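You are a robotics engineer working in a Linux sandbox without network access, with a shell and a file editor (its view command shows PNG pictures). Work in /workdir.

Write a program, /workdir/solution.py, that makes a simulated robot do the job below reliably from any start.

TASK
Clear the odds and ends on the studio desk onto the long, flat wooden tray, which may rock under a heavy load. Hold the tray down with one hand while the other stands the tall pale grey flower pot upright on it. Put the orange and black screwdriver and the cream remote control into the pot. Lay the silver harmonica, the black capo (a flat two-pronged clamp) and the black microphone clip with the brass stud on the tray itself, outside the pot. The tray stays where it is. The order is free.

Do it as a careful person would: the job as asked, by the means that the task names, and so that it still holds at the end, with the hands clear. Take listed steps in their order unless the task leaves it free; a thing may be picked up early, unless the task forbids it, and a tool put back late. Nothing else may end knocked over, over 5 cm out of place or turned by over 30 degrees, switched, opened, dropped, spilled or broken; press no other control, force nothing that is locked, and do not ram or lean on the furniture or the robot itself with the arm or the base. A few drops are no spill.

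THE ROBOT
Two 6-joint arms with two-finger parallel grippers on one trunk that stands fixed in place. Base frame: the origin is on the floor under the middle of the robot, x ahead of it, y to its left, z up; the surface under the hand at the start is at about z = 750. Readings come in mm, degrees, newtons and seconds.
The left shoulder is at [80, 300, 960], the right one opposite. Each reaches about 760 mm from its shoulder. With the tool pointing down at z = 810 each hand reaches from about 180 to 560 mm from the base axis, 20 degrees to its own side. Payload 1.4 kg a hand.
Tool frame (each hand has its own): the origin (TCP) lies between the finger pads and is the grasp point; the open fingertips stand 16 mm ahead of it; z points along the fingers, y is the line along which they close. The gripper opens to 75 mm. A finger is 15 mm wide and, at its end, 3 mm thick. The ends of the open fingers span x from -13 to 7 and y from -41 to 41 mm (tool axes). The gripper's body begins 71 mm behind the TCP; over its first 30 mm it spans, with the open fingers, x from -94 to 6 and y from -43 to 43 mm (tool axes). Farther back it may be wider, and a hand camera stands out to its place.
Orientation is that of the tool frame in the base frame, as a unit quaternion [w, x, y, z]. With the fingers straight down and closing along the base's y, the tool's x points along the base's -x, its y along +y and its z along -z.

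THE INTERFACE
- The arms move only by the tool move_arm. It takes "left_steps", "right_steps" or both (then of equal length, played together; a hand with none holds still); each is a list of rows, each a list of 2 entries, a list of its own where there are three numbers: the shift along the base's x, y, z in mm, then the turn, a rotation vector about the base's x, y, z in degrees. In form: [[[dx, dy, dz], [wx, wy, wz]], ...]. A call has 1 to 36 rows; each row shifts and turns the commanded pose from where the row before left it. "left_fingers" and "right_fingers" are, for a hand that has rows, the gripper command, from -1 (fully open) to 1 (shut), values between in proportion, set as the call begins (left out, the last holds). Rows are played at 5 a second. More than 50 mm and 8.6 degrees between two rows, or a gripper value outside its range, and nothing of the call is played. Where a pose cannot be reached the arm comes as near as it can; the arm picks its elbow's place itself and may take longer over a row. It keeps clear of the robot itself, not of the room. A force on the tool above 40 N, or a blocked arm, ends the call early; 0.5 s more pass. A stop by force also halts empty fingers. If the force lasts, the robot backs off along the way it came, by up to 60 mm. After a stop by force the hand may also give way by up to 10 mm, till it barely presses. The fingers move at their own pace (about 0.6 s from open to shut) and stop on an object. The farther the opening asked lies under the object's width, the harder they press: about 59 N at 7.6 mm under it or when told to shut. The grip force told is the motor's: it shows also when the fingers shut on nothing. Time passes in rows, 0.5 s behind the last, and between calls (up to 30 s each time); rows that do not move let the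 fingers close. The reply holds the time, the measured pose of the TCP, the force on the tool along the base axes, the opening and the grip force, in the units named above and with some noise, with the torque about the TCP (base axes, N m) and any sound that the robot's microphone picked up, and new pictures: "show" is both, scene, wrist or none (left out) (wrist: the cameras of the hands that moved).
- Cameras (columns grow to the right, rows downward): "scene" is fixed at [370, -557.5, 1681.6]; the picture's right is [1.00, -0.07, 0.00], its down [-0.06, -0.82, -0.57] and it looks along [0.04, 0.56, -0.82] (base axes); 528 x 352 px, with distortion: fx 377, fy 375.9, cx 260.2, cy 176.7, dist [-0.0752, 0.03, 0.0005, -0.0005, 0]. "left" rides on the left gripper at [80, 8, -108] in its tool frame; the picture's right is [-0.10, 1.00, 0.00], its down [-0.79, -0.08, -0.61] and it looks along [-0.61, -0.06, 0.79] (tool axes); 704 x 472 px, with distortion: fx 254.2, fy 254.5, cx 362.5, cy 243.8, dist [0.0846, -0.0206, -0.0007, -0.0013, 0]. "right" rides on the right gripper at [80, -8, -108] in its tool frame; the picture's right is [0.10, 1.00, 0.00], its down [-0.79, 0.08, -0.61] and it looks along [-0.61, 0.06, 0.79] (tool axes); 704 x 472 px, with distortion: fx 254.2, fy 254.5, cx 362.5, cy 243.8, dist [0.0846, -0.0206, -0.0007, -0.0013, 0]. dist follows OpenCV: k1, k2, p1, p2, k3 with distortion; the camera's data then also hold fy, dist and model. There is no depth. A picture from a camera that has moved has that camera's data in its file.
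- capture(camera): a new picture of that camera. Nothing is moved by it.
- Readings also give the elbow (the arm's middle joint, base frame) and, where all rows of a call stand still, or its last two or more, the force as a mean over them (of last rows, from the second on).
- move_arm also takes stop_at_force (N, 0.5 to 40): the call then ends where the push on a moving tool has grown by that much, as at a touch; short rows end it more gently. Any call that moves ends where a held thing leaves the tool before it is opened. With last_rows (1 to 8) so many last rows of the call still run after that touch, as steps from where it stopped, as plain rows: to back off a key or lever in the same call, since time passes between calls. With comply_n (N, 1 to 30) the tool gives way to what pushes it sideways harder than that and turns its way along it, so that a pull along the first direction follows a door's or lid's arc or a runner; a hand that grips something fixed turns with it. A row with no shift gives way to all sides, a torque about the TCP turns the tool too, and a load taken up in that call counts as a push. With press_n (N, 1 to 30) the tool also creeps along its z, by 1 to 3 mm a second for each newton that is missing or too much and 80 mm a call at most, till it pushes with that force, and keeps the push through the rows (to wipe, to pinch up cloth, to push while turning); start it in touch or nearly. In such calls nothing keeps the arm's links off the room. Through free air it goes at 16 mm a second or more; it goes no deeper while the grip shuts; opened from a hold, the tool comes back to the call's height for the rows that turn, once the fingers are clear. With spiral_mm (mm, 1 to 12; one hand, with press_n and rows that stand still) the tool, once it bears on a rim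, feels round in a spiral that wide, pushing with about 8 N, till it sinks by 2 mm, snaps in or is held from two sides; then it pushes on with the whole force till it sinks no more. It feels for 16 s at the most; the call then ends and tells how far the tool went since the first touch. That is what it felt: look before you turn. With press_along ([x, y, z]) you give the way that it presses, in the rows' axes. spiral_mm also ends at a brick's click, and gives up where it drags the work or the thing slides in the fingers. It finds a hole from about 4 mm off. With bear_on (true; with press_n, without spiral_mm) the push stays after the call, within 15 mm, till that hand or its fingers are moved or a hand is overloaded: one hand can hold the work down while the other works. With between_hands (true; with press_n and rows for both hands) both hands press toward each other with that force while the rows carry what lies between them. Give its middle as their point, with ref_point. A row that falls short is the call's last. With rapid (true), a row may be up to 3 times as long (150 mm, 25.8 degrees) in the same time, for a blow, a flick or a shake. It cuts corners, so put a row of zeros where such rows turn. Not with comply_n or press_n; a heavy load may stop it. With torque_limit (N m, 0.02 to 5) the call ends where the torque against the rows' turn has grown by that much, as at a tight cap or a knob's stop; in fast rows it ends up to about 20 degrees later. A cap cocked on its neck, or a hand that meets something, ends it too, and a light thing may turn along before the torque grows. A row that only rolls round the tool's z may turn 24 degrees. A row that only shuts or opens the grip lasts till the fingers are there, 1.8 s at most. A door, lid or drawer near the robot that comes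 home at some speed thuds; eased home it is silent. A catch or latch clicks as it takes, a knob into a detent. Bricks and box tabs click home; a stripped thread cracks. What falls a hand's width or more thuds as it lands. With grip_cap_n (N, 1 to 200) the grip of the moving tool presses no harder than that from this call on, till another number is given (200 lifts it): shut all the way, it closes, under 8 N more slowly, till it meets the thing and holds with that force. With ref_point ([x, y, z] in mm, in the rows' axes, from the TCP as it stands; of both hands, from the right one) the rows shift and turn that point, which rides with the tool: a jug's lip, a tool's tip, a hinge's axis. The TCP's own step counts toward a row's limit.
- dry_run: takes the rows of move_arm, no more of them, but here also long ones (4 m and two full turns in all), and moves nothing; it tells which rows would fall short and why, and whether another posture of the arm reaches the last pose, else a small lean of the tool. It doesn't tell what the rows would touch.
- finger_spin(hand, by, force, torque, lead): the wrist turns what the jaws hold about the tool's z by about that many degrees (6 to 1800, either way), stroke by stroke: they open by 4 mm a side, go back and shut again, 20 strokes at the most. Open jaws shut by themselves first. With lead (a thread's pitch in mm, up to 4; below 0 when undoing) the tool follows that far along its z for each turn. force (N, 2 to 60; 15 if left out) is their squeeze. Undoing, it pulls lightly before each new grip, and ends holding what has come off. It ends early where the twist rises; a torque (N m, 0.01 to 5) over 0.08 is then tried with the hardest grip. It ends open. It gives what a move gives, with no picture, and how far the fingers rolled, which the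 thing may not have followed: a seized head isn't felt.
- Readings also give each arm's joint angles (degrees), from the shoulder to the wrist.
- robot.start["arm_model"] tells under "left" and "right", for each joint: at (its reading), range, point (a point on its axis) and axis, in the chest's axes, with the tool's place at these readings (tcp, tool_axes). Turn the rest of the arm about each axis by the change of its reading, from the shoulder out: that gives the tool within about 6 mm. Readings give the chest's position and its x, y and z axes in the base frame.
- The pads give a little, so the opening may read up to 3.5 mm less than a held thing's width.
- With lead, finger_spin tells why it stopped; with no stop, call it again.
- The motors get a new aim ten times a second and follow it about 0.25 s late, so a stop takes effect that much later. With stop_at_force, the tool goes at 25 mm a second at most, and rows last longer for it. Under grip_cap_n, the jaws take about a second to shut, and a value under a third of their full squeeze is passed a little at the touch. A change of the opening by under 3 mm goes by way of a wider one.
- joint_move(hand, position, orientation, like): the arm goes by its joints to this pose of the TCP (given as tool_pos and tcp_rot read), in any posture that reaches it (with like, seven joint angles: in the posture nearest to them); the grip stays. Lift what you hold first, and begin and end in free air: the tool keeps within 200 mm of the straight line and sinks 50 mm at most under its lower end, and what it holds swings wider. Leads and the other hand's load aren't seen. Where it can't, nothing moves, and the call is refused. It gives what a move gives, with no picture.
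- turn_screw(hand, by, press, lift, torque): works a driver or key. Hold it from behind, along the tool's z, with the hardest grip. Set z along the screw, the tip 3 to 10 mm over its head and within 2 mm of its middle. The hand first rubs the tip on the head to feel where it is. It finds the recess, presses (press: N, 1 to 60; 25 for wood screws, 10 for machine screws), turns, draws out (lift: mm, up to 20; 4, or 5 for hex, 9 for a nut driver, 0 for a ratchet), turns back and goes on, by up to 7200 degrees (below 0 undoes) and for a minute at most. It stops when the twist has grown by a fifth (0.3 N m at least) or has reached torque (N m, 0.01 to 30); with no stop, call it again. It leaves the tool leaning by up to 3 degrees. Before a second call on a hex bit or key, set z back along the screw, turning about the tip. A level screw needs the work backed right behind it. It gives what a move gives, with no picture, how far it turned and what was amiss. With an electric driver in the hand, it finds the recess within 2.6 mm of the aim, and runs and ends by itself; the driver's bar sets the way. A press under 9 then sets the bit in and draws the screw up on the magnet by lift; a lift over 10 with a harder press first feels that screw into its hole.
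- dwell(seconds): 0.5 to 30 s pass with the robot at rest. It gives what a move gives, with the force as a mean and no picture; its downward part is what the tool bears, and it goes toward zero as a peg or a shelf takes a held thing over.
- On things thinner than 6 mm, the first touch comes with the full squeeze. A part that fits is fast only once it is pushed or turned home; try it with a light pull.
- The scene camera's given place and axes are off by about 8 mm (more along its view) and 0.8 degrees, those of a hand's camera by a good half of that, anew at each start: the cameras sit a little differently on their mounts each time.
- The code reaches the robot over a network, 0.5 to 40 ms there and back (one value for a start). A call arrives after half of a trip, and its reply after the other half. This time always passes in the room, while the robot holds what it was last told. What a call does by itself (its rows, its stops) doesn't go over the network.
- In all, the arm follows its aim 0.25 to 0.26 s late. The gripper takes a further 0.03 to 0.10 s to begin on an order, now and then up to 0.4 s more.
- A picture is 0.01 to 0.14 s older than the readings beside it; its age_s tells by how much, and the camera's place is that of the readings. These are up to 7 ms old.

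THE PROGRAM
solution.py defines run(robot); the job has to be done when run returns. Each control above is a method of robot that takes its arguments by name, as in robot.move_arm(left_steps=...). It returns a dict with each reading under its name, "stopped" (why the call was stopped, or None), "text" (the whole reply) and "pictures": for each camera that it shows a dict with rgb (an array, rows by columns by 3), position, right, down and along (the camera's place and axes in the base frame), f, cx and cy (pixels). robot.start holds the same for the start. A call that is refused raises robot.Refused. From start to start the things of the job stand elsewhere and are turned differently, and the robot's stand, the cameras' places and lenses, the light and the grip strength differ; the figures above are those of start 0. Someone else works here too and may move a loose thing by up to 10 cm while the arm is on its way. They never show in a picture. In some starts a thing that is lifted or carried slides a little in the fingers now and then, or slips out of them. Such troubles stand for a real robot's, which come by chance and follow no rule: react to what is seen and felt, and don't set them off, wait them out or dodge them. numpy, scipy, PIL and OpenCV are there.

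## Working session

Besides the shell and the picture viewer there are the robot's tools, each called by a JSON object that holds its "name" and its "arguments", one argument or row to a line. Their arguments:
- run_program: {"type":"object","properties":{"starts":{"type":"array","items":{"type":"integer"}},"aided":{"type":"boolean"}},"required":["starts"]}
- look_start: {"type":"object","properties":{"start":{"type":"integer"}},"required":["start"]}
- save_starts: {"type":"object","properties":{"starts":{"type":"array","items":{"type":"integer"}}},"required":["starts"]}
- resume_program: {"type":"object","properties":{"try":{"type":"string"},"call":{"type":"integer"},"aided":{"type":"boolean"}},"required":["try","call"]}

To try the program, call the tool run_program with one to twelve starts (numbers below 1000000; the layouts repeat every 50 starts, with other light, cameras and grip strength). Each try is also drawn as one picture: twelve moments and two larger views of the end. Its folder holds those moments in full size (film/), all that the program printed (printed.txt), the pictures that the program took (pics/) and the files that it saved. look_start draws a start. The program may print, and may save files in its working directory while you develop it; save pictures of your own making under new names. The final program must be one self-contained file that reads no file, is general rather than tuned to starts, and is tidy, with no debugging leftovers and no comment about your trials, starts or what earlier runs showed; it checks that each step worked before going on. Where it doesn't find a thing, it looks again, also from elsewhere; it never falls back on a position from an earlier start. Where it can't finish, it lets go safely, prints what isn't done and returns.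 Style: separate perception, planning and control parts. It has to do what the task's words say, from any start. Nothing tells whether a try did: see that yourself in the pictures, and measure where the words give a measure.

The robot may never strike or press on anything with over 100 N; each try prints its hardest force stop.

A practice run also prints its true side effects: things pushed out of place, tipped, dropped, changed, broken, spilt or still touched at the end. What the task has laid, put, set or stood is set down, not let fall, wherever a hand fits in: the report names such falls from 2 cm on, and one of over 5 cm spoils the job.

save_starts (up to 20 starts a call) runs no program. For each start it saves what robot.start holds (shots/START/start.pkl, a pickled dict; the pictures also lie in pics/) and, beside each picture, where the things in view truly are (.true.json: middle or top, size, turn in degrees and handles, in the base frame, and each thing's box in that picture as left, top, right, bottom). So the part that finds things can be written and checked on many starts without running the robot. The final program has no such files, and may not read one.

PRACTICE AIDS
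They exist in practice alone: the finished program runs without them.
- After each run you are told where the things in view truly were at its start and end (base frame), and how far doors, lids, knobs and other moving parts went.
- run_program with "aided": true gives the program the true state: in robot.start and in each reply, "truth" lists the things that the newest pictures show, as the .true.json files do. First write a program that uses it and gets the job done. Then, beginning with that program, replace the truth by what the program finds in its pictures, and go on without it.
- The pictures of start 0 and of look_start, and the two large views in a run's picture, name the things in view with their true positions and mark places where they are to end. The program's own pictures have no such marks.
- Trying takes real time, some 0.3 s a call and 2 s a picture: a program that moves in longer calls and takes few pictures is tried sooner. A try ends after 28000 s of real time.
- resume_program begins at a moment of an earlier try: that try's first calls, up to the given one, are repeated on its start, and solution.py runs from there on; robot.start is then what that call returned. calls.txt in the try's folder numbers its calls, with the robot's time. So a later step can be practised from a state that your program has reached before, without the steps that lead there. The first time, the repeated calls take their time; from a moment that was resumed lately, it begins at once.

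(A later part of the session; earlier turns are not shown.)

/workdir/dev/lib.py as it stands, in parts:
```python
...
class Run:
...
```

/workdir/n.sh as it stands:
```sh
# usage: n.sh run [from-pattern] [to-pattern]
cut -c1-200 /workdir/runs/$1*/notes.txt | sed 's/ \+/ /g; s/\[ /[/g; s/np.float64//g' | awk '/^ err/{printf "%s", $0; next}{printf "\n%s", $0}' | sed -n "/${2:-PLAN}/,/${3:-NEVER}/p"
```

```bash
cd /workdir && sh n.sh 020_start23 "PLAN harm" "#20 " | cut -c1-170; sh n.sh 020_start23 "PLAN capo" "PLAN capo c9.1" | head -24| cut -c1-170; cat dev/w7.py; python dev/w7.py 020_start23:harm:9:11:13
```

```text
PLAN harmonica c3.4 left grip0 op48 [388.2 305.3 769.5] z [0.17, 0.03, -0.98] -> [-180. 11. 8.] [439.8 205.2 777.5] [0.17, -0.01, -0.98]
 #8 t50 l n5 {'fingers': -0.28} [275.7 282.9 963.4] F [1.59, -0.85, 0.21] w 48.2 0.1 
 #9 t53 l n10 [388.7 303.9 825.2] F [-0.38, -0.51, 1.35] w 48.2 0.0 pic  err [0.5 -1.4 0.7] 0.4
 #10 t54 r n1 [266.8 -309.7 967. ] F [2.18, 0.21, 0.39] w 74.9 0.0 pic 
 fits [(array([396., 306.]), 10, 0.59), (array([421., 411.]), -85, 0.18), (array([421., 362.]), -81, 0.21), (array([450., 463.]), 143, 0.19)]
 seen harmonica [400.4 307.1 750. ] -170 q0.68 off [10.9 3.9 0. ] -1 tilt 0 @ 10
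PLAN harmonica c3.7 left grip0 op48 [398.8 306. 769.5] z [0.16, 0.12, -0.98] -> [-180. 11. 8.] [439.7 204.4 777.5] [0.18, 0.07, -0.98]
 #11 t58 l n1 [398.8 301.4 824.7] F [-4.85, 0.58, 0.19] w 48.2 0.0 pic  err [-0.9 0.1 0.5] 0.2
 #12 t60 r n1 [266.5 -309.6 967. ] F [2.23, -0.06, 0.53] w 74.9 0.1 pic 
 fits [(array([416., 308.]), 7, 0.58), (array([424., 413.]), -80, 0.19), (array([428., 493.]), -82, 0.22), (array([422., 358.]), 99, 0.19)]
 seen harmonica [395.1 306.4 750. ] -170 q0.78 off [5.6 3.1 0. ] -1 tilt 0 @ 12
 #13 t62 l n2 [395.2 301.6 809.5] F [0.77, 0.52, 2.2] w 48.2 0.0 pic  err [1. -0.2 0.2] 0.3
 fits [(array([416., 308.]), 6, 0.51), (array([425., 413.]), -82, 0.19), (array([429., 490.]), -82, 0.22), (array([484., 326.]), -150, 0.18)]
 seen harmonica [410.9 307.1 750. ] -173 q0.66 off [21.4 3.9 0. ] -5 tilt 0 @ 13
TROUBLE something was moved as the hand reached for the harmonica
 #14 t66 l n10 [280.8 290.5 961.3] F [1.9, -0.4, -0.1] w 48.2 0.1  err [0.8 0.5 1.3] 0.2
 #15 t68 l n5 {'fingers': -1.0} [280.6 290.2 961.5] F [-0.77, 0.17, -2.07] w 75.2 0.0 
 #16 t69 l n1 [280.7 290.2 961.5] F [-0.77, 0.18, -2.01] w 75.2 0.0 pic 
 #17 t70 r n1 [266.3 -309.8 966.9] F [1.92, 0.07, 0.03] w 74.9 0.1 pic 
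PLAN harmonica c3.6 left grip0 op48 [409.2 306.1 769.5] z [0.16, 0.11, -0.98] -> [-180. 11. 8.] [439.9 204.1 777.5] [0.16, 0.11, -0.98]
 #18 t72 r n2 [281.1 -289.8 961.2] F [3.3, -1.0, 1.0] w 74.9 0.0  err [1.1 0.2 1.2] 0.4
 #19 t74 l n5 {'fingers': -0.28} [280.7 289.9 961.9] F [-0.81, 0.55, -2.12] w 48.0 0.0 
 #20 t77 l n10 [410.7 300.7 821.7] F [-2.74, -0.02, 1.61] w 48.0 0.0 pic  err [0.9 -0.7 -2.6] 0.8
PLAN harmonica c3.7 left grip0 op48 [390.8 305.8 769.7] z [0.34, 0.06, -0.94] -> [-180. 11. 8.] [438.1 205.3 777.7] [0.34, -0.03, -0.94]
 #22 t82 l n3 [389.8 306.1 824.1] F [4.08, -0.46, -0.64] w 48.0 0.1 pic  err [-0.9 0.3 -0.6] 0.9
 #23 t83 r n1 [280.5 -289.8 961. ] F [2.97, -0.26, 0.97] w 74.9 0.1 pic 
 fits [(array([416., 307.]), 6, 0.39), (array([424., 412.]), -81, 0.19), (array([427., 491.]), -84, 0.19), (array([423., 357.]), -86, 0.09)]
 seen harmonica [412.5 306.4 750. ] -174 q0.55 off [23. 3.1 0. ] -5 tilt 0 @ 23
PLAN harmonica c3.2 left grip0 op48 [410.9 305.4 769.5] z [0.16, 0.1, -0.98] -> [-180. 11. 8.] [439.9 204.1 777.5] [0.16, 0.1, -0.98]
 #24 t87 l n3 [410.9 299.4 824.2] F [-4.2, 0.88, 0.22] w 48.0 0.1 pic  err [-0.5 -1.3 -0.1] 0.6
 #25 t88 r n1 [280.4 -289.6 961. ] F [2.38, 0.01, 0.97] w 74.9 0.1 pic 
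 fits [(array([394., 306.]), -170, 0.71), (array([426., 410.]), -80, 0.14), (array([426., 364.]), -74, 0.21), (array([428., 492.]), -82, 0.21)]
 seen harmonica [394.1 306.4 750. ] -170 q0.71 off [4.6 3.1 0. ] -1 tilt 0 @ 25
PLAN harmonica c3.7 left grip0 op48 [390.8 305.8 769.7] z [0.34, 0.06, -0.94] -> [-180. 11. 8.] [438.1 205.3 777.7] [0.34, -0.03, -0.94]
 #26 t92 l n3 [391.2 307.7 824.4] F [3.49, -0.52, -0.96] w 48.0 0.0 pic  err [0.5 1.9 -0.3] 0.2
 #27 t94 r n1 [280.1 -289.7 960.7] F [2.67, -0.28, 0.47] w 74.9 0.1 pic 
 fits [(array([414., 307.]), -173, 0.42), (array([424., 412.]), -81, 0.17), (array([424., 355.]), -81, 0.1), (array([575., 359.]), -173, 0.26)]
 seen harmonica [412.1 306.8 750. ] -173 q0.56 off [22.6 3.5 0. ] -5 tilt 0 @ 27
PLAN harmonica c3.4 left grip0 op48 [410.4 306.5 769.5] z [0.17, 0.02, -0.98] -> [-180. 11. 8.] [439.8 204.8 777.5] [0.17, 0.02, -0.98]
 #28 t98 l n3 [409.3 306.6 824.9] F [-4.31, -0.96, 0.32] w 48.0 0.0 pic  err [-1.1 0. 0.4] 0.1
 #29 t99 r n1 [279.9 -289.7 960.7] F [2.24, -0.43, 0.53] w 74.9 0.1 pic 
 fits [(array([393., 306.]), -169, 0.72), (array([425., 411.]), -81, 0.13), (array([423., 360.]), -85, 0.11), (array([428., 486.]), -82, 0.17)]
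 seen harmonica [393.4 306.4 750. ] -169 q0.72 off [3.9 3.1 0. ] -1 tilt 0 @ 29
TROUBLE the harmonica does not stay in one place
 #30 t103 l n10 [279.8 288.4 961.2] F [5.6, 0.7, 1.7] w 48.0 0.1  err [-0.2 -1.6 1.2] 0.2
 #31 t105 l n5 {'fingers': -1.0} [279.5 288.3 961.3] F [1.3, 0.41, -0.1] w 75.1 0.0 
 #32 t106 l n1 [279.5 288.3 961.3] F [1.2, -0.06, -0.15] w 75.1 0.1 pic 
 #33 t107 r n1 [279.9 -289.6 960.7] F [1.64, -0.27, 0.52] w 74.9 0.0 pic 
PLAN harmonica c3.6 left grip0 op48 [390. 305.7 769.7] z [0.34, 0.06, -0.94] -> [-180. 11. 8.] [438.1 205.3 777.7] [0.34, -0.03, -0.94]
 #34 t110 l n5 {'fingers': -0.28} [279.4 288.3 961.3] F [1.33, 0.55, 0.1] w 47.9 0.1 
 #35 t113 l n10 [391.3 307.4 824.3] F [0.25, -0.69, 2.08] w 47.9 0.2 pic  err [1.2 1.6 -0.4] 0.3
 #36 t114 r n1 [279.8 -289.6 960.7] F [1.94, -0.21, 0.13] w 74.9 0.0 pic 
 fits [(array([415., 307.]), -173, 0.4), (array([424., 412.]), -82, 0.17), (array([426., 484.]), -84, 0.18), (array([578., 360.]), -174, 0.24)]
 seen harmonica [411.4 306.8 750. ] -173 q0.56 off [21.9 3.5 0. ] -5 tilt 0 @ 36
PLAN harmonica c3.4 left grip0 op48 [409.7 306.5 769.5] z [0.17, 0.02, -0.98] -> [-180. 11. 8.] [439.8 204.8 777.5] [0.17, 0.02, -0.98]
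 #37 t118 l n3 [408.6 306.6 824. ] F [-4.71, -0.69, 0.18] w 47.9 0.0 pic  err [-1.1 0.1 -0.5] 0.4
 #38 t119 r n1 [279.8 -289.6 960.7] F [1.64, -0.38, 0.49] w 74.9 0.0 pic 
 fits [(array([391., 306.]), -169, 0.73), (array([425., 411.]), 100, 0.15), (array([425., 361.]), -85, 0.09), (array([428., 492.]), -82, 0.2)]
 seen harmonica [390.8 305.5 750. ] -169 q0.73 off [1.2 2.3 0. ] -1 tilt 0 @ 38
PLAN harmonica c3.4 left grip0 op48 [389.2 304.4 769.5] z [0.15, 0.12, -0.98] -> [-180. 11. 8.] [439.7 204.4 777.5] [0.18, 0.07, -0.98]
 #39 t123 l n2 [390.1 300.3 824.2] F [5.02, 0.41, -1.16] w 47.9 0.1 pic  err [0. 0.6 -0. ] 0.5
 #40 t124 r n1 [279.5 -289.5 960.6] F [1.49, 0.17, 0.24] w 74.9 0.0 pic 
 fits [(array([397., 306.]), 8, 0.62), (array([423., 411.]), -84, 0.15), (array([427., 439.]), -80, 0.13), (array([421., 362.]), -82, 0.19)]
 seen harmonica [396. 305.5 750. ] -171 q0.76 off [6.5 2.3 0. ] -3 tilt 0 @ 40
 #41 t127 l n2 [395.1 300.2 809. ] F [-2.39, 0.2, 1.67] w 47.9 0.0 pic  err [0.1 -0.8 -0.3] 0.1
 fits [(array([414., 307.]), 7, 0.53), (array([424., 408.]), -82, 0.18), (array([428., 489.]), -84, 0.21), (array([521., 342.]), 23, 0.2)]
 seen harmonica [414. 307. 750.] -173 q0.66 off [24.5 3.8 0. ] -5 tilt 0 @ 41
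TROUBLE something was moved as the hand reached for the harmonica
 #42 t131 l n11 [282.4 289.2 961.4] F [-0.5, 0.6, -1.4] w 47.9 0.2  err [2.4 -0.8 1.4] 0.5
 #43 t132 l n5 {'fingers': -1.0} [282.4 289.3 961.8] F [1.36, 0.48, -0.9] w 75.0 0.1 
 #44 t134 l n1 [282.4 289.3 961.8] F [1.27, 0.37, -1.0] w 75.0 0.1 pic 
 #45 t135 r n1 [279.4 -289.5 960.5] F [1.35, -0.04, 0.0] w 74.9 0.0 pic 
PLAN harmonica c3.4 left grip0 op48 [412.3 306.8 769.5] z [0.17, 0.02, -0.98] -> [-180. 11. 8.] [439.8 204.8 777.5] [0.17, 0.02, -0.98]
 #46 t138 l n5 {'fingers': -0.28} [281.2 288.9 961.9] F [-1.02, 0.57, -1.48] w 47.9 0.1 
 #47 t141 l n11 [411.5 308.3 822. ] F [-3.36, -0.65, 0.94] w 47.9 0.0 pic  err [-0.8 1.5 -2.5] 0.5
 #48 t142 r n1 [279.5 -289.4 960.5] F [1.36, 0.26, 0.25] w 74.9 0.2 pic 
 fits [(array([391., 306.]), -169, 0.75), (array([425., 411.]), -81, 0.14), (array([423., 361.]), -84, 0.11), (array([428., 489.]), -82, 0.17)]
 seen harmonica [390.6 305.8 750. ] -169 q0.75 off [1.1 2.5 0. ] -1 tilt 0 @ 48
PLAN harmonica c3.5 left grip0 op48 [388.9 305.4 769.5] z [0.17, 0.03, -0.98] -> [-180. 11. 8.] [439.8 205.2 777.5] [0.17, -0.01, -0.98]
 #49 t146 l n2 [389.1 304.4 824.6] F [5.12, 0.76, -1.15] w 47.9 0.0 pic  err [0.2 -1. 0.1] 0.1
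 #50 t148 r n1 [279.5 -289.4 960.5] F [1.41, -0.14, 0.14] w 74.9 0.0 pic 
 fits [(array([396., 306.]), -170, 0.61), (array([421., 410.]), -85, 0.19), (array([427., 440.]), -81, 0.12), (array([422., 362.]), -80, 0.2)]
 seen harmonica [396.6 306.5 750. ] -170 q0.74 off [7.1 3.3 0. ] -1 tilt 0 @ 50
 #51 t151 l n3 [395.9 306.2 810.7] F [-3.04, -0.25, 1.2] w 47.9 0.0 pic  err [1. -0. 1.2] 0.3
 fits [(array([415., 310.]), 9, 0.51), (array([422., 412.]), -84, 0.17), (array([427., 442.]), -81, 0.14), (array([422., 360.]), -81, 0.18)]
 seen harmonica [397.4 306.9 750. ] -170 q0.71 off [7.9 3.6 0. ] -2 tilt 0 @ 51
 #52 t152 l n3 [394.7 306.9 795. ] F [1.4, -1.0, 1.9] w 47.9 0.0  err [-0.9 0.3 -0.5] 0.2
 #53 t154 l n3 [395. 306.2 781.7] F [0.6, -0.2, 1.9] w 47.9 0.1  err [-0.6 -0.4 0.2] 0.5
 #54 t155 l n4 [395.9 306.5 768.7] F [0.1, -0.4, 1.1] w 47.9 0.1  err [0.2 -0.1 0.2] 0.3
 #55 t157 l n5 {'fingers': 1.0} [396.3 306.6 768.4] F [0.49, -0.16, 2.64] w 27.1 56.0 
 #56 t159 l n7 [394.3 306.3 813.4] F [0.2, 0.7, -2.5] w 27.1 56.2  err [-1.4 -0.3 -3.2] 0.4
 #57 t160 l n1 [394.4 306.6 813.4] F [-0.58, -0.37, -2.94] w 27.1 55.8 pic 
 peek true-model [-9.5 -2.6 1.2] yaw 0 tilt 1 0 foot 794.0 794 @ 57
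 #58 t162 l n8 [440.9 205.2 825.4] F [-1.5, 1.3, 0.4] w 27.1 55.6  err [1.1 0. 0.9] 0.4
 #59 t164 l n6 [438.7 205.3 793.2] F [1.0, 0.5, -0.2] w 27.1 56.1  err [-1.1 0.1 0.7] 0.3
 #60 t166 l n6 [439.5 205.5 777.9] F [0.7, -0.1, 0.7] w 27.1 56.2  err [-0.3 0.4 0.4] 0.2
 #61 t166 l n2 [440.4 205. 776.5] F [-1.2, 0.2, 3.1] w 27.1 56.0 
 #62 t168 l n1 [440.5 205. 776.6] F [-1.26, 0.55, 3.19] w 27.1 55.9 pic 
 peek true-model [-9.5 0.1 1.9] yaw 0 tilt 0 0 foot 758.0 758 @ 62
 #63 t169 l n5 {'fingers': -0.04} [441.3 206. 776.5] F [-1.95, 0.47, 2.86] w 39.4 0.0 
 #64 t171 l n6 [438.9 204.9 829.1] F [0.0, -0.3, -1.9] w 39.4 0.0  err [-0.9 -0.3 -3.4] 0.6
 #65 t172 l n1 [439. 204.9 829.1] F [-0.1, 0.11, -2.08] w 39.4 0.0 pic 
 seen harmonica [434.1 205.7 758. ] 175 q0.88 off [1.3 0.6 0. ] -2 tilt 0 @ 65
 #66 t174 r n1 [279.4 -289.3 960.6] F [1.18, -0.27, -0.1] w 74.9 0.0 pic 
PLAN microphone clip c5.2 left grip1 op73 [494.6 282. 771.3] z [0.0, 0.0, -1.0] -> [-110. -1. 8.] [429.8 129. 779.3] [0.0, 0.0, -1.0]
 #67 t178 l n5 {'fingers': -0.95} [439.5 204.7 830.2] F [1.49, -0.17, -1.69] w 73.7 0.1 
 #68 t184 l n24 [495.7 282.1 827. ] F [-6.49, -0.68, 0.0] w 73.7 0.2 pic  err [1. 0.1 0.7] 0.2
 #69 t185 r n1 [279.4 -289.2 960.6] F [0.94, -0.16, 0.1] w 74.9 0.1 pic 
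 seen microphone clip [495.6 288.4 750. ] -91 q0.97 off [-0.5 1.1 0. ] 1 tilt 0 @ 69
 #70 t188 l n2 [494.4 282.4 809.9] F [-4.23, -0.36, 0.74] w 73.7 0.1 pic  err [-1.2 0. -1.4] 0.4
 seen microphone clip [495.6 289.1 750. ] -91 q0.95 off [-0.5 1.8 0. ] 0 tilt 0 @ 70
 #71 t189 l n3 [496.6 282.8 799.9] F [-0.3, 0.6, 1.7] w 73.7 0.0  err [1.1 -0.4 2.6] 0.6
 #72 t191 l n4 [495.8 282.9 782.8] F [-1.8, 1.1, 3.0] w 73.7 0.0  err [0.3 -0.3 -0.5] 0.2
 #73 t192 l n4 [495.5 283.6 769.9] F [1.2, 0.3, 2.3] w 73.7 0.0  err [-0. 0.5 -0.4] 0.2
 #74 t194 l n5 {'fingers': 1.0} [495.7 284. 769.2] F [1.6, -0.58, 1.9] w 54.4 56.2 
 #75 t196 l n8 [491.5 282.7 815.3] F [-4.5, 0.3, -1.3] w 54.4 55.8  err [-4. -0.5 -3. ] 0.9
 #76 t197 l n1 [491.8 282.3 815.4] F [-0.06, 0.46, -2.02] w 54.4 55.6 pic 
 peek true-model [0.3 -0.9 2.2] yaw 0 tilt 1 1 foot 795.0 794 @ 76
 #77 t200 l n9 [431.2 128.5 827.2] F [5.0, -1.1, -1.4] w 54.4 55.8  err [1.4 -0.4 0.9] 0.3
 #78 t201 l n6 [430.2 129.3 796.7] F [-1.6, 1.4, 2.0] w 54.4 56.3  err [0.4 0.3 2.4] 0.7
 #79 t203 l n6 [426.3 129.6 777.8] F [-2.9, 0.4, 2.0] w 54.4 55.8  err [-3.5 0.7 -1.5] 0.5
 #80 t204 l n2 [427.5 129.7 777.5] F [-2.9, 0.4, 3.4] w 54.4 55.9 
 #81 t205 l n2 [429.2 128.9 777. ] F [-2.7, 1.0, 4.7] w 54.4 56.1 
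 #82 t206 l n1 [429.3 128.8 777. ] F [-2.82, 1.33, 4.66] w 54.4 55.8 pic 
 peek true-model [0.3 -0.7 2.5] yaw 0 tilt 0 0 foot 758.0 756 @ 82
 #83 t208 l n5 {'fingers': -0.79} [429.3 129.3 777.8] F [-0.14, -0.12, 0.6] w 67.3 0.0 
 #84 t210 l n6 [429.1 129.1 826.1] F [0.0, 0.6, -3.0] w 67.3 0.2  err [-0.7 0.1 -8.2] 0.4
 #85 t211 l n1 [429.1 129. 826. ] F [0.3, 0.4, -2.04] w 67.3 0.1 pic 
 seen microphone clip [428.8 135.9 758. ] -93 q0.85 off [-1. 1.8 0. ] -1 tilt 0 @ 85
 #86 t212 r n1 [279.4 -289.1 960.8] F [0.34, -0.04, 0.23] w 74.9 0.0 pic 
PLAN capo c8.9 left grip1 op62 [564.1 -6.9 769.8] z [0.07, -0.5, -0.86] -> [160. -1. 8.] [434.9 -127.1 777.8] [0.07, -0.5, -0.86]
 #87 t215 l n5 {'fingers': -0.65} [429.5 129.1 826.3] F [-0.06, 0.58, -2.1] w 62.4 0.0 
 #88 t222 l n54 [492.7 63.4 833.6] F [-7.4, 3.1, 0.1] w 62.4 0.1 
 #89 t227 l n54 [559.8 17.5 828.3] F [-10.09, 4.03, -0.06] w 62.4 0.1 pic  err [0.2 0.8 3.7] 0.4
 #90 t228 r n1 [279.4 -289.1 960.8] F [0.5, 0.26, 0.12] w 74.9 0.1 pic 
 seen capo [562.4 -14.5 750. ] -91 q0.99 off [0.6 0.1 0. ] 0 tilt 0 @ 90
 #91 t231 l n3 [565.4 9. 810.7] F [-7.87, 3.51, 0.55] w 62.4 0.0 pic  err [3.2 -1.6 1.1] 0.7
 seen capo [561.6 -18.2 750. ] -92 q1.00 off [-0.2 -3.6 0. ] 0 tilt 0 @ 91
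 #92 t232 l n3 [561.8 0.1 795.3] F [-1.2, 0.6, 0.4] w 62.4 0.0  err [-1. -0.8 -0.3] 0.3
 #93 t234 l n3 [560. -2.2 772.7] F [-5.0, 1.5, 1.0] w 62.4 0.2  err [-3.8 3. -9. ] 1.0
 #94 t235 l n3 [563.9 -12.5 775.8] F [-1.4, 1.9, 1.2] w 62.4 0.0  err [-0.8 -1.7 7. ] 0.3
 #95 t237 l n5 {'fingers': 1.0} [568.6 -14.8 781.1] F [-0.77, 1.23, 1.99] w 0.0 40.2 
 #96 t239 l n5 {'fingers': -0.65} [575. -16.5 785.5] F [-0.08, 0.82, 2.52] w 62.6 0.1 
TROUBLE the fingers closed to 0 mm on the capo, not to 44
 #97 t240 l n7 [575. -16.5 785.5] F [0.0, 1.2, 2.4] w 62.6 0.0  err [0. 0. -55.] 0.0
 #98 t241 l n7 [562.7 -10. 786.4] F [1.3, -0.3, -2.1] w 62.6 0.2  err [-12.3 6.6 -54.1] 3.4
 #99 t242 l n8 [566.2 -13.1 806.2] F [0.7, 0.5, -1.7] w 62.6 0.0  err [-8.8 3.4 -34.3] 1.6
 #100 t248 l n24 [280.1 289.5 966.3] F [-0.4, -1.1, -0.6] w 62.6 0.1  err [0.1 -0.5 6.3] 0.5
 #101 t249 l n5 {'fingers': -1.0} [279.9 289.8 966. ] F [3.15, -0.12, 1.02] w 74.8 0.0 
 #102 t250 l n1 [279.9 289.8 966. ] F [3.05, -0.38, 1.16] w 74.8 0.1 pic 
 #103 t251 r n1 [279.5 -288.9 961. ] F [0.5, 0.02, 0.09] w 74.9 0.0 pic 
PLAN capo c9.8 left grip3 op24 [543.3 -23.4 768.3] z [0.12, -0.21, -0.97] -> [160. -1. 8.] [412.9 -135.3 776.3] [0.06, -0.24, -0.97]
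 #104 t254 l n5 {'fingers': 0.36} [279.3 290. 966.3] F [1.34, -0.03, 0.05] w 23.7 0.1 
 #105 t259 l n23 [535. -22.1 825.3] F [-8.65, 4.39, 0.38] w 23.7 0.1 pic  err [1. -1.3 2.9] 0.9
 #106 t260 r n1 [279.5 -288.9 961. ] F [0.25, -0.18, 0.04] w 74.9 0.0 pic 
 seen capo [550.8 -28. 750. ] -85 q0.92 off [0.2 -2.7 0. ] 0 tilt 0 @ 106
PLAN capo c9.1 left grip3 op24 [534.5 -33.8 767.6] z [0.03, -0.35, -0.94] -> [160. -1. 8.] [414.8 -136.4 775.6] [-0.07, -0.35, -0.94]
 #107 t264 l n2 [531.5 -32.5 822.3] F [-6.36, 2.13, 0.65] w 23.7 0.1 pic  err [1.7 0.5 -0.1] 0.6
 #108 t265 r n1 [279.6 -289. 961.1] F [0.6, -0.1, -0.01] w 74.9 0.1 pic 
 seen capo [550.8 -26.1 750. ] -85 q0.90 off [0.2 -0.8 0. ] 0 tilt 0 @ 108
 #109 t268 l n2 [527.5 -30.1 801.6] F [0.28, -0.32, -0.99] w 23.7 0.2 pic  err [-3.6 1.3 -5.8] 0.9
 seen capo [552.2 -24.6 750. ] -85 q0.93 off [1.7 0.7 0. ] 0 tilt 0 @ 109
 #110 t269 l n2 [539.6 -32.8 801.3] F [1.1, -0.4, 1.7] w 23.7 0.1  err [5.8 -2.8 7.8] 1.7
 #111 t271 l n5 [532.5 -30. 775.9] F [6.7, -3.1, -0.2] w 23.7 0.1  err [-2.5 0.3 -3.7] 0.4
 #112 t272 l n3 [535.7 -29.9 770.1] F [-9.6, 3.7, 1.4] w 23.8 0.2  err [-0.4 0.6 3.5] 0.5
 #113 t274 l n5 {'fingers': 1.0} [532.8 -29.9 770. ] F [0.49, -0.06, 2.6] w 8.3 55.8 
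 #114 t276 l n7 [533.2 -28.8 803.5] F [2.9, -0.9, -2.2] w 8.3 55.9  err [1.3 0.9 -10.9] 1.1
 #115 t277 l n1 [533.2 -28.8 803.5] F [3.48, -1.37, -2.02] w 8.3 56.5 pic 
 peek true-model [0.1 0.5 -2.1] yaw -1 tilt 5 1 foot 781.0 788 @ 115
 #116 t280 l n10 [415.1 -135.5 826.3] F [-7.5, 6.5, -0.8] w 8.3 56.3  err [0.3 1. 3.7] 0.4
 #117 t281 l n6 [413.8 -137.1 791.5] F [-0.2, 0.3, 0.9] w 8.3 55.3  err [-1.1 -0.7 0.9] 0.3
 #118 t283 l n6 [415.1 -136.1 780.1] F [-6.0, 4.5, 2.2] w 8.3 55.8  err [0.2 0.3 4.5] 0.3
 #119 t284 l n2 [415. -137.3 780. ] F [-1.8, 1.7, 3.2] w 8.3 55.8 
 #120 t285 l n1 [415.1 -137.3 779.9] F [-3.86, 3.45, 3.57] w 8.3 55.6 pic 
 peek true-model [-0.8 -0.1 -2.2] yaw -2 tilt 5 0 foot 758.0 764 @ 120
 #121 t287 l n5 {'fingers': 0.36} [415.4 -138.5 781. ] F [0.15, -0.37, 0.11] w 24.1 0.1 
 #122 t289 l n5 [413.9 -133.4 817.3] F [-1.0, 0.2, -2.8] w 24.1 0.1  err [-0.9 3.1 -13.2] 0.8
 #123 t290 l n1 [413.7 -133.5 817.2] F [1.55, -1.47, -2.05] w 24.1 0.1 pic 
 seen capo [432.2 -136.4 758. ] -101 q0.93 off [0.8 0.7 0. ] 2 tilt 0 @ 123
 #124 t291 r n1 [279.7 -288.9 961.2] F [0.43, 0.04, 0.13] w 74.9 0.1 pic 
 pot place 30.0 35 [1, 10, 1]
PLAN flower pot c0.7 right grip8 op40 [539.6 -117.6 920.1] z [0.23, 0.45, -0.86] -> [30. 24. 8.] [389.5 14. 925.8] [0.23, 0.45, -0.86]
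 #125 t298 l n25 [281.7 289. 964. ] F [1.5, -1.1, -0.9] w 24.1 0.0  err [1.7 -1. 4. ] 0.8
 #126 t300 l n5 {'fingers': -1.0} [280. 289.3 964.2] F [1.1, -0.54, 0.1] w 75.1 0.1 
 #127 t302 r n5 {'fingers': -0.07} [279.7 -288.7 961.1] F [-1.76, -0.36, -0.86] w 40.2 0.0 
 #128 t306 r n17 [539.3 -119.5 974.7] F [-7.92, -2.53, -3.55] w 40.2 0.0 pic  err [3.3 -3.2 -0.3] 0.7
 #129 t308 l n1 [280.1 289.4 964.2] F [0.73, -0.23, -0.12] w 75.1 0.0 pic 
 seen flower pot [612.8 -136.1 750. ] 0 q0.82 off [3.3 1.9 0. ] -83 tilt 0 @ 129
 #130 t311 l n5 {'fingers': 0.57} [280.2 289.9 964.2] F [3.13, -0.04, 1.25] w 16.3 0.1 
 #131 t314 l n15 [487. 159. 830.1] F [-8.2, 2.6, -0.6] w 16.3 0.0  err [1.2 -1.4 0.8] 0.7
 #132 t316 l n6 [486.5 158.8 788. ] F [3.6, -1.3, 0.9] w 16.3 0.0  err [0.6 -1.5 1.7] 0.3
 #133 t318 l n5 [485.5 161.5 774.9] F [-3.2, -0.2, 1.9] w 16.3 0.2  err [-0.3 1.2 0.6] 0.3
 #134 t319 l n2 [485.5 161.2 774.6] F [-2.4, -0.1, 4.0] w 16.3 0.0 
 #135 t320 l n5 {'press_n': 6.0, 's_along': [0.0, 0.0, -1.0], 'bear_on': 1.0} [485.5 161.2 774.3] F [-2.13, 0.36, 6.35] w 16.3 0.1 left_still pressing with=6
 #136 t322 r n3 [540.4 -117.2 953.4] F [-3.41, -1.32, -0.28] w 40.2 0.0 pic left_still pressing with=6 err [-3.2 -1. -4.3] 0.8
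 seen flower pot [611.6 -133.5 750. ] 0 q0.77 off [2.2 4.5 0. ] -83 tilt 0 @ 136
 #137 t323 r n2 [542.7 -113.4 942.1] F [5.8, 0.6, 0.4] w 40.2 0.1 left_still pressing with=6 err [-0.7 0.6 -1.7] 0.6
 #138 t324 r n3 [544.8 -114.8 929.4] F [7.6, 2.5, 1.9] w 40.2 0.1 left_still pressing with=6 err [0.5 -0.5 -0.4] 0.2
 #139 t325 r n4 [545.3 -115.2 915.2] F [7.2, 3.0, 1.1] w 40.2 0.1 left_still pressing with=6 err [0.2 -0.6 -1.6] 0.2
 #140 t327 r n5 {'fingers': 1.0} [544.2 -114.8 915.1] F [4.78, 1.45, 0.86] w 8.7 55.4 left_still pressing with=6
 #141 t329 r n5 [544.8 -115. 918.1] F [-7.8, -2.1, -10.2] w 8.7 56.1 left_still pressing with=6 err [0.6 -0.2 3. ] 0.8
 #142 t331 r n7 [543.9 -111. 967.3] F [-14.8, -4.3, -12.0] w 8.7 56.0 left_still pressing with=6 err [1.9 2.5 2.5] 0.9
 #143 t332 r n1 [543.7 -110.8 967.5] F [-8.64, -2.9, -9.69] w 8.7 56.1 pic left_still pressing with=6
 peek true-model [-3.7 -5.3 2.2] yaw 84 tilt 2 1 foot 800.0 800 @ 143
 #144 t337 r n22 [389. 15.7 956. ] F [2.3, 2.9, -6.4] w 8.7 56.3 left_still pressing with=6 err [-0.6 1.7 -4.8] 1.3
 #145 t338 r n3 [389.2 13.1 942.6] F [6.7, 5.4, -5.2] w 8.7 55.9 left_still pressing with=6 err [-0.4 -1. 1.8] 0.2
 #146 t342 r n17 [380. 8.7 926.1] F [-6.1, -5.9, 0.3] w 8.6 55.8 left_still pressing with=6 err [-9.6 -5.4 0.2] 2.1
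 #147 t343 r n2 [380.4 8.5 925.8] F [-3.2, -2.2, 3.2] w 8.6 56.1 left_still pressing with=6
 #148 t344 r n1 [380.4 8.5 925.8] F [-2.2, -1.91, 3.29] w 8.6 55.9 pic left_still pressing with=6
 peek true-model [-0.6 -4.1 3.3] yaw 85 tilt 2 2 foot 757.0 754 @ 148
 #149 t346 r n5 {'fingers': 0.04} [386.6 11.5 922.7] F [0.23, 0.2, 1.97] w 36.3 0.1 left_still pressing with=6
 #150 t348 r n6 [391.4 13.8 977.6] F [-0.2, -0.9, -2.6] w 36.3 0.1 left_still pressing with=6 err [1.8 -0.3 -3.3] 0.3
 #151 t350 l n7 [483.6 161.9 803.9] F [0.3, -0.8, -2.3] w 16.0 0.1  err [-1.9 1.2 -24.9] 0.6
 #152 t351 l n4 [485.7 160.6 827.9] F [1.0, -0.1, -1.9] w 16.0 0.1  err [0.2 -0.1 -0.8] 0.3
 #153 t355 l n15 [281. 290.1 963.9] F [3.7, -1.5, 1.0] w 16.0 0.1  err [1. 0.1 3.9] 1.0
 #154 t357 l n5 {'fingers': -1.0} [279.7 290.7 963.6] F [1.72, -0.7, 0.31] w 74.8 0.1 
 #155 t364 r n42 [413.4 -25.6 994.2] F [-4.8, -2.3, -2.5] w 36.3 0.0 
 #156 t366 r n42 [437.4 -42.2 996.6] F [-6.0, -1.8, -2.1] w 36.3 0.1  err [-0.1 -0.1 2.2] 0.3
 #157 t368 r n5 {'fingers': -1.0} [437.6 -42.2 996.9] F [-0.7, 0.34, 0.24] w 74.9 0.1 
 #158 t369 r n1 [437.6 -42.2 996.8] F [-0.69, -0.06, 0.17] w 74.9 0.0 pic 
 #159 t370 l n1 [279.5 290.9 963.7] F [1.36, -0.44, -0.23] w 74.8 0.0 pic 
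 #160 t372 r n1 [437.6 -42.2 996.8] F [-0.63, -0.17, 0.11] w 74.9 0.1 pic 
 seen flower pot [447.5 -19. 759.2] 0 q0.77 off [3.8 0.4 1.2] -84 tilt 0 @ 160
 #161 t373 l n1 [279.5 290.9 963.7] F [1.22, -0.76, -0.14] w 74.8 0.1 pic 
 #162 t374 r n1 [437.7 -42.3 996.7] F [-0.86, -0.01, 0.24] w 74.9 0.2 pic 
PLAN remote control c10.2 right grip0 op54 [352.8 -230.6 765.9] z [-0.0, -0.17, -0.98] -> [44. 21. 90.] [467.5 -19. 882.7] [0.64, 0.0, -0.77]
 #163 t376 r n5 {'fingers': -0.44} [437.7 -42.5 996.6] F [-3.13, -0.72, -1.02] w 54.1 0.1 
 #164 t383 r n27 [352. -228.8 821.9] F [0.11, 0.25, 2.31] w 54.1 0.1 pic  err [-0.8 1.8 1. ] 0.3
 #165 t384 l n1 [279.4 291. 963.7] F [1.34, -0.32, 0.01] w 74.8 0.1 pic 
 seen remote control [351.8 -272.4 750. ] -91 q1.04 off [1.1 -1.5 0. ] 0 tilt 0 @ 165
 #166 t387 r n2 [351.7 -231.9 805.9] F [-0.18, 0.74, 1.95] w 54.1 0.0 pic  err [-0.7 -1.3 -0. ] 0.4
 seen remote control [352.5 -272. 750. ] -91 q1.03 off [1.8 -1.1 0. ] 0 tilt 0 @ 166
 #167 t388 r n3 [352.5 -229.6 791.1] F [-0.5, -0.6, 1.4] w 54.1 0.1  err [-0.7 0.7 -0.8] 0.3
 #168 t389 r n3 [353.3 -232. 778.1] F [-3.4, -0.2, 2.7] w 54.1 0.1  err [0.1 -1.8 0.2] 0.3
 #169 t391 r n4 [353.6 -229.4 768.4] F [1.6, 1.4, 4.7] w 54.0 0.2  err [0.5 0.9 3.5] 0.5
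 #170 t393 r n5 {'fingers': 1.0} [349. -230.9 768.8] F [-2.31, -0.31, 4.9] w 33.0 56.7 
 #171 t394 r n7 [357. -230. 808.2] F [0.8, 1.4, -3.4] w 33.0 56.4  err [3.8 0.2 -4.7] 0.7
 #172 t396 r n1 [357.1 -230. 808.2] F [0.19, 0.65, -2.53] w 33.0 55.8 pic 
 peek true-model [-0.9 1.5 -4.9] yaw 1 tilt 2 1 foot 785.0 792 @ 172
 #173 t400 r n21 [467.9 -18.7 1061.1] F [-1.9, -2.1, -0.7] w 33.0 56.2  err [0.4 0.3 -1.6] 0.4
 #174 t402 l n1 [279.3 291.1 964. ] F [1.26, -0.18, 0.11] w 74.8 0.1 pic 
 #175 t404 r n11 [463.8 -20.2 930.7] F [1.0, 1.5, 2.0] w 33.0 56.3  err [-3.6 -1.2 -2. ] 0.4
 #176 t407 r n7 {'t_force': 7.0} [468.6 -19.5 886.2] F [0.5, 0.5, 1.8] w 33.0 56.4  err [1.2 -0.5 3.6] 0.2
 #177 t408 r n1 [468.7 -19.8 886.2] F [0.01, 0.11, 1.16] w 33.0 56.1 pic 
 peek true-model [0.2 -1.8 -3.1] yaw 1 tilt 51 50 foot 797.0 802 @ 177
 #178 t410 r n5 {'fingers': -0.21} [469.5 -18.8 886.2] F [0.49, 1.05, 1.54] w 45.3 0.1 
 #179 t414 r n18 [470.5 -18.9 1063.1] F [-7.7, -7.4, -6.9] w 45.3 0.1  err [3.1 0.1 0.4] 0.3
 #180 t419 r n18 [417.7 -57.8 992.6] F [8.0, 3.9, 3.3] w 45.3 0.1  err [-1.6 -1.1 -0.9] 0.5
 #181 t420 r n5 {'fingers': -1.0} [416.8 -57.8 991.5] F [4.07, 2.12, 1.5] w 75.0 0.2 
 #182 t422 r n1 [416.8 -57.8 991.5] F [4.46, 2.34, 1.61] w 75.0 0.1 pic 
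 inpot 0.0000 0.0682
 #183 t423 l n1 [279.3 291.4 964. ] F [0.8, -0.19, 0.17] w 74.8 0.1 pic 
 #184 t424 r n1 [416.7 -57.8 991.5] F [4.18, 1.82, 1.23] w 75.0 0.0 pic 
PLAN screwdriver c1.0 left grip0 op54 [573.1 204. 769.9] z [-0.01, -0.17, -0.98] -> [44. 43. 122.] [467.5 -19. 943.7] [0.94, 0.0, -0.34]
 #185 t429 r n15 [280.4 -288.1 964. ] F [3.2, 1.3, 1.2] w 75.0 0.0  err [0.4 1.9 4. ] 0.9
 #186 t430 l n5 {'fingers': -0.44} [279.2 291.4 964. ] F [0.52, -0.2, -0.31] w 53.9 0.0 
 #187 t435 l n18 [574.6 203. 824.1] F [-10.54, 0.24, -0.24] w 53.9 0.1 pic  err [1.5 -1. -0.8] 0.1
 #188 t436 r n1 [280. -288.2 963.9] F [2.81, 0.8, 1.15] w 75.0 0.1 pic 
 seen screwdriver [571.5 134.8 750. ] -92 q0.97 off [-0.4 1.6 0. ] 0 tilt 0 @ 188
 #189 t439 l n2 [571.3 204.9 803.3] F [7.75, -0.04, -1.24] w 53.9 0.0 pic  err [-2.6 0.5 -6.6] 0.9
 seen screwdriver [572.6 134.8 750. ] -92 q0.98 off [0.7 1.6 0. ] 0 tilt 0 @ 189
 #190 t440 l n2 [575.6 203.9 800.3] F [-1.0, 0.2, -0.3] w 53.9 0.0  err [0.9 -0.6 4.4] 0.8
 #191 t441 l n4 [577. 204.9 787.2] F [0.3, -0.6, 1.4] w 53.9 0.1  err [2.2 0.4 5.3] 0.7
 #192 t443 l n5 [575.1 203.3 769.6] F [4.4, -0.1, 0.4] w 53.9 0.0  err [0.4 -1.1 0.7] 0.2
 #193 t445 l n5 {'fingers': 1.0} [572.4 203.2 767.3] F [-6.2, 0.39, 1.62] w 32.5 56.5 
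 #194 t447 l n8 [575.7 206.8 811.4] F [-2.3, 0.0, -2.1] w 32.5 56.3  err [1. 2.4 -5.5] 0.8
 #195 t448 l n1 [575.7 206.8 811.6] F [-1.44, 0.02, -2.01] w 32.5 56.0 pic 
 peek true-model [0.9 -2. -0.3] yaw 1 tilt 1 1 foot 790.0 791 @ 195
 #196 t456 l n41 [497.5 66.6 1126.5] F [2.7, -1.3, -1.3] w 32.5 55.3 
 #197 t458 l n41 [467.2 -20.6 1146.1] F [-5.2, 7.3, -6.6] w 32.5 55.9  err [-0.3 -1.6 -1.6] 2.0
 #198 t459 r n1 [279.6 -288.2 963.8] F [2.3, 0.39, 0.7] w 75.0 0.1 pic 
 follow flower pot 27 q0.50/0.46
 #199 t462 l n13 [465.8 -19.3 994.6] F [-0.3, -0.8, 1.1] w 32.5 55.3  err [-1.7 -0.3 0.9] 0.3
 #200 t465 l n7 {'t_force': 7.0} [474.1 -19.6 972.2] F [0.9, -1.8, 0.2] w 32.6 53.8 stopped in row 7 (left hand): the force on the tool changed by as much as was asked; t
 #201 t467 l n4 {'t_force': 7.0} [473.7 -19.3 970.6] F [0.0, 0.7, 0.1] w 32.6 53.8 stopped in row 4 (left hand): the force on the tool changed by as much as was asked; th
 #202 t468 l n4 {'t_force': 7.0} [472.4 -20.5 968.5] F [-0.2, -0.4, 4.7] w 32.6 54.3  err [4.9 -1.5 24.9] 3.5
 #203 t470 l n1 [472.4 -20.6 968.3] F [-0.13, 0.14, 4.7] w 32.6 54.1 pic 
 peek true-model [-11.9 -0. -0.7] yaw -12 tilt 77 83 foot 795.0 799 @ 203
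 #204 t471 l n5 {'fingers': -0.17} [469.8 -21.5 955.2] F [0.05, -0.35, 2.58] w 44.3 0.1 
 #205 t476 l n20 [465.6 -16.3 1141.9] F [-2.0, 4.5, -3.9] w 44.3 0.1  err [-1.9 2.7 -5.8] 0.9
 #206 t481 l n22 [278.2 286.5 961.9] F [3.1, -0.2, -0.1] w 44.3 0.0  err [-1.8 -3.5 1.9] 0.1
 #207 t483 l n5 {'fingers': -1.0} [277.4 286.7 961.4] F [3.03, -0.74, 0.88] w 75.2 0.0 
 #208 t487 r n18 [377.5 -55.5 1023.4] F [-0.6, -0.1, 1.5] w 75.0 0.0  err [3.2 -1.1 -2.1] 0.4
 #209 t488 r n1 [377.5 -55.6 1023.4] F [-0.09, -0.71, 1.32] w 75.0 0.1 pic 
 inpot 0.0796 0.1281
 #210 t490 r n1 [372.9 -53.9 1023.9] F [4.4, 2.6, 2.0] w 75.0 0.1  err [-1.3 0.5 -1.7] 0.5
 #211 t491 r n1 [372.9 -53.9 1023.9] F [3.93, 1.81, 1.47] w 75.0 0.0 pic 
 seen flower pot [449.3 -22.6 758.5] 0 q0.74 off [5.7 -3.2 0.5] -84 tilt 0 @ 211
 #212 t496 r n19 [280.7 -288.2 962.3] F [0.3, 0.6, 1.5] w 75.0 0.1  err [0.7 1.8 2.3] 0.9
 #213 t499 l n11 [449.7 198.7 909.2] F [-12.1, 3.5, -1.1] w 75.2 0.1  err [2.3 0.8 -0.4] 0.5
 #214 t500 l n1 [449.9 198.6 909.3] F [-6.97, 1.85, -1.37] w 75.2 0.1 pic 
 seen harmonica [431.5 206.8 758. ] 177 q0.90 off [-2.3 1.8 0. ] 0 tilt 0 @ 214
 seen microphone clip [427. 135.1 758. ] -93 q0.94 off [-2.9 1.1 0. ] -1 tilt 0 @ 214
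 #215 t503 l n11 [278.9 288.7 959.9] F [5.4, -1.1, 2.2] w 75.2 0.1  err [-1.1 -1.3 -0.1] 0.6
 #216 t506 r n12 [448.4 -170.8 906.7] F [-0.1, -0.5, 0.1] w 75.0 0.1  err [0.4 -0.2 0.8] 0.5
 #217 t508 r n1 [448.2 -170.6 906.5] F [-4.1, -1.02, -0.38] w 75.0 0.1 pic 
 seen capo [429.6 -133.4 758. ] -100 q0.86 off [-1.8 3.7 0. ] 2 tilt 0 @ 217
 #218 t511 r n12 [278.7 -288.8 960.7] F [4.0, 1.0, 0.5] w 75.0 0.0  err [-1.3 1.2 0.7] 0.4
NoneType: None
 cpu 106
PLAN capo c8.9 left grip1 op62 [564.1 -6.9 769.8] z [0.07, -0.5, -0.86] -> [160. -1. 8.] [434.9 -127.1 777.8] [0.07, -0.5, -0.86]
 #87 t215 l n5 {'fingers': -0.65} [429.5 129.1 826.3] F [-0.06, 0.58, -2.1] w 62.4 0.0 
 #88 t222 l n54 [492.7 63.4 833.6] F [-7.4, 3.1, 0.1] w 62.4 0.1 
 #89 t227 l n54 [559.8 17.5 828.3] F [-10.09, 4.03, -0.06] w 62.4 0.1 pic  err [0.2 0.8 3.7] 0.4
 #90 t228 r n1 [279.4 -289.1 960.8] F [0.5, 0.26, 0.12] w 74.9 0.1 pic 
 seen capo [562.4 -14.5 750. ] -91 q0.99 off [0.6 0.1 0. ] 0 tilt 0 @ 90
 #91 t231 l n3 [565.4 9. 810.7] F [-7.87, 3.51, 0.55] w 62.4 0.0 pic  err [3.2 -1.6 1.1] 0.7
 seen capo [561.6 -18.2 750. ] -92 q1.00 off [-0.2 -3.6 0. ] 0 tilt 0 @ 91
 #92 t232 l n3 [561.8 0.1 795.3] F [-1.2, 0.6, 0.4] w 62.4 0.0  err [-1. -0.8 -0.3] 0.3
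 #93 t234 l n3 [560. -2.2 772.7] F [-5.0, 1.5, 1.0] w 62.4 0.2  err [-3.8 3. -9. ] 1.0
 #94 t235 l n3 [563.9 -12.5 775.8] F [-1.4, 1.9, 1.2] w 62.4 0.0  err [-0.8 -1.7 7. ] 0.3
 #95 t237 l n5 {'fingers': 1.0} [568.6 -14.8 781.1] F [-0.77, 1.23, 1.99] w 0.0 40.2 
 #96 t239 l n5 {'fingers': -0.65} [575. -16.5 785.5] F [-0.08, 0.82, 2.52] w 62.6 0.1 
TROUBLE the fingers closed to 0 mm on the capo, not to 44
 #97 t240 l n7 [575. -16.5 785.5] F [0.0, 1.2, 2.4] w 62.6 0.0  err [0. 0. -55.] 0.0
 #98 t241 l n7 [562.7 -10. 786.4] F [1.3, -0.3, -2.1] w 62.6 0.2  err [-12.3 6.6 -54.1] 3.4
 #99 t242 l n8 [566.2 -13.1 806.2] F [0.7, 0.5, -1.7] w 62.6 0.0  err [-8.8 3.4 -34.3] 1.6
 #100 t248 l n24 [280.1 289.5 966.3] F [-0.4, -1.1, -0.6] w 62.6 0.1  err [0.1 -0.5 6.3] 0.5
 #101 t249 l n5 {'fingers': -1.0} [279.9 289.8 966. ] F [3.15, -0.12, 1.02] w 74.8 0.0 
 #102 t250 l n1 [279.9 289.8 966. ] F [3.05, -0.38, 1.16] w 74.8 0.1 pic 
 #103 t251 r n1 [279.5 -288.9 961. ] F [0.5, 0.02, 0.09] w 74.9 0.0 pic 
PLAN capo c9.8 left grip3 op24 [543.3 -23.4 768.3] z [0.12, -0.21, -0.97] -> [160. -1. 8.] [412.9 -135.3 776.3] [0.06, -0.24, -0.97]
 #104 t254 l n5 {'fingers': 0.36} [279.3 290. 966.3] F [1.34, -0.03, 0.05] w 23.7 0.1 
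 #105 t259 l n23 [535. -22.1 825.3] F [-8.65, 4.39, 0.38] w 23.7 0.1 pic  err [1. -1.3 2.9] 0.9
"""run:name:call ... : refit from the truth and draw"""
from w4 import *
ims=[];cacheR={}
for a in sys.argv[1:]:
    run,name,*calls=a.split(':');R=Run(run);sh=N[name]
    for c in calls:
        h={'l':'left','r':'right'}.get(c[-1]);n=int(c.rstrip('lr'))
        R.sc.poses={POT:Pose(R.true(n,POT).p)};v=R.view(n,h);T=R.true(n,sh)
        P,q=max((fit_thing(sh,T@flat_pose(0,0,0,f),[v]) for f in (0,180)),key=lambda x:x[1])
        ims+=panel(R,n,v.hand,sh,P,round(float(q),2),run)
mont(ims,4,'a',1)
```

View /workdir/pics/a.png

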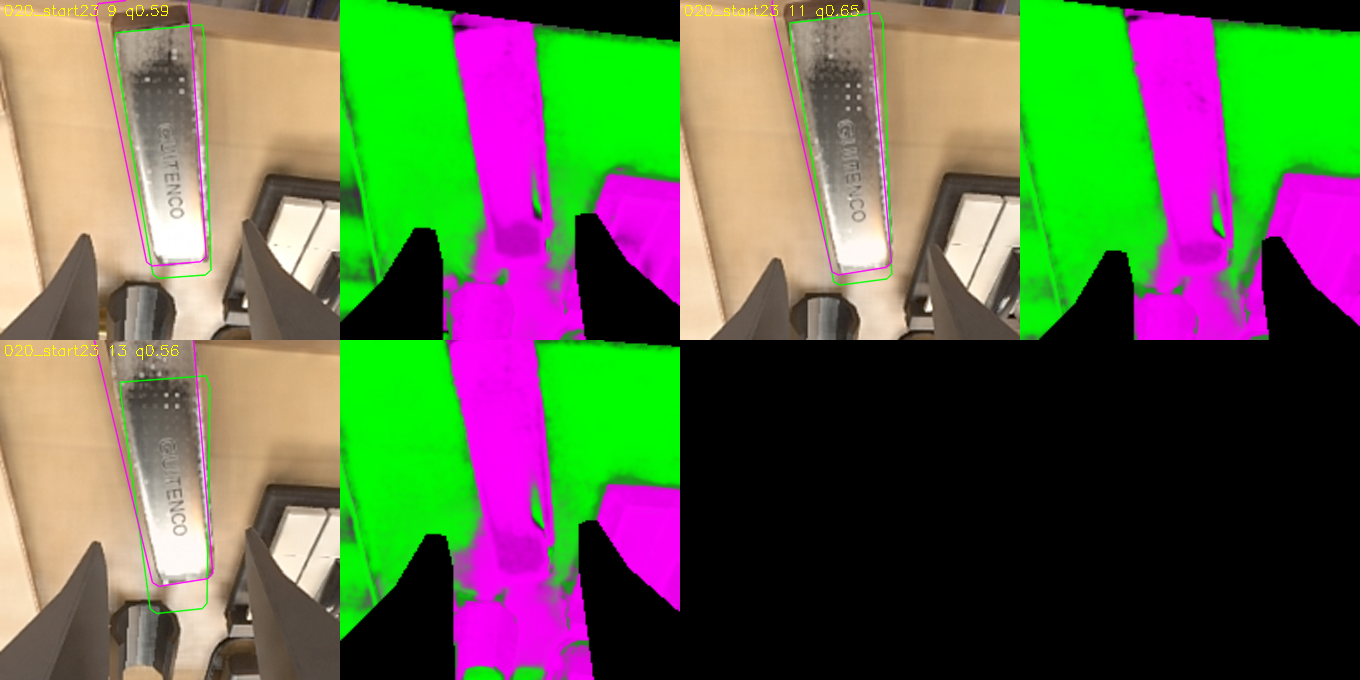

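```bash
cd /workdir && python - <<'E'
import sys;sys.path.insert(0,'dev')
from lib import *
R=Run('020_start23')
for n in range(91,101):
    r=R.L[n];print(n,r['time_s'],r['left_tool_pos'],r['left_joint angles'],r['left_wrist_torque'],r['stopped'])
print(R.L[97]['text'][:330])
E
sed -n '95,101p' runs/020_start23/calls.txt | cut -c1-330
```

```text
91 231.1 [577.7, 20.5, 811.4] [25.2, 74.1, 0.0, 26.6, 60.1, 65.6, -64.4] [0.0, -0.03, 0.03] None
92 232.4 [574.3, 11.4, 796.0] [26.2, 76.9, 0.0, 24.2, 60.0, 66.0, -63.5] [-0.05, -0.06, -0.05] None
93 233.7 [572.5, 9.1, 773.3] [26.4, 79.6, 0.0, 23.8, 58.5, 65.8, -63.2] [0.07, -0.06, 0.03] None
94 234.8 [576.5, -1.1, 776.6] [27.2, 83.3, 0.0, 15.9, 60.9, 66.2, -62.4] [0.0, 0.06, -0.02] None
95 236.9 [581.2, -3.3, 782.1] [27.2, 83.2, 0.0, 15.2, 60.3, 66.4, -62.2] [-0.06, -0.01, -0.01] None
96 238.8 [587.7, -4.9, 786.7] [27.1, 83.2, 0.0, 14.7, 59.1, 66.4, -62.1] [-0.02, -0.04, -0.01] None
97 239.6 [587.7, -4.9, 786.7] [27.1, 83.2, 0.0, 14.7, 59.1, 66.4, -62.1] [-0.02, -0.01, -0.01] None
98 240.9 [575.2, 1.4, 787.2] [27.1, 82.7, 0.0, 14.7, 63.0, 66.4, -62.1] [-0.07, -0.04, 0.01] None
99 242.1 [578.8, -1.7, 807.2] [27.3, 80.4, 0.0, 15.1, 62.9, 66.4, -62.0] [-0.04, 0.01, -0.02] None
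100 247.5 [285.1, 297.9, 965.1] [1.2, -0.9, 0.0, 108.8, 71.7, 91.1, 0.5] [0.0, -0.05, 0.05] None
time_s: 239.6
left_tool_pos: [587.7, -4.9, 786.7]
left_tcp_rot: [0.247, 0.703, 0.654, -0.132]
left_ft_force: [0.0, 1.2, 2.4]
left_wrist_torque: [-0.02, -0.01, -0.01]
left_width: 62.6
left_grasp_force: 0.0
left_joint angles: [27.1, 83.2, 0.0, 14.7, 59.1, 66.4, -62.1]
left_elbow: [309.6, 170.0, 992.5]
left hand out of reach, appro
95 236.9 s move_arm
96 238.8 s move_arm
97 239.6 s move_arm
98 240.9 s move_arm
99 242.1 s move_arm
100 247.5 s move_arm
101 249.0 s move_arm
```

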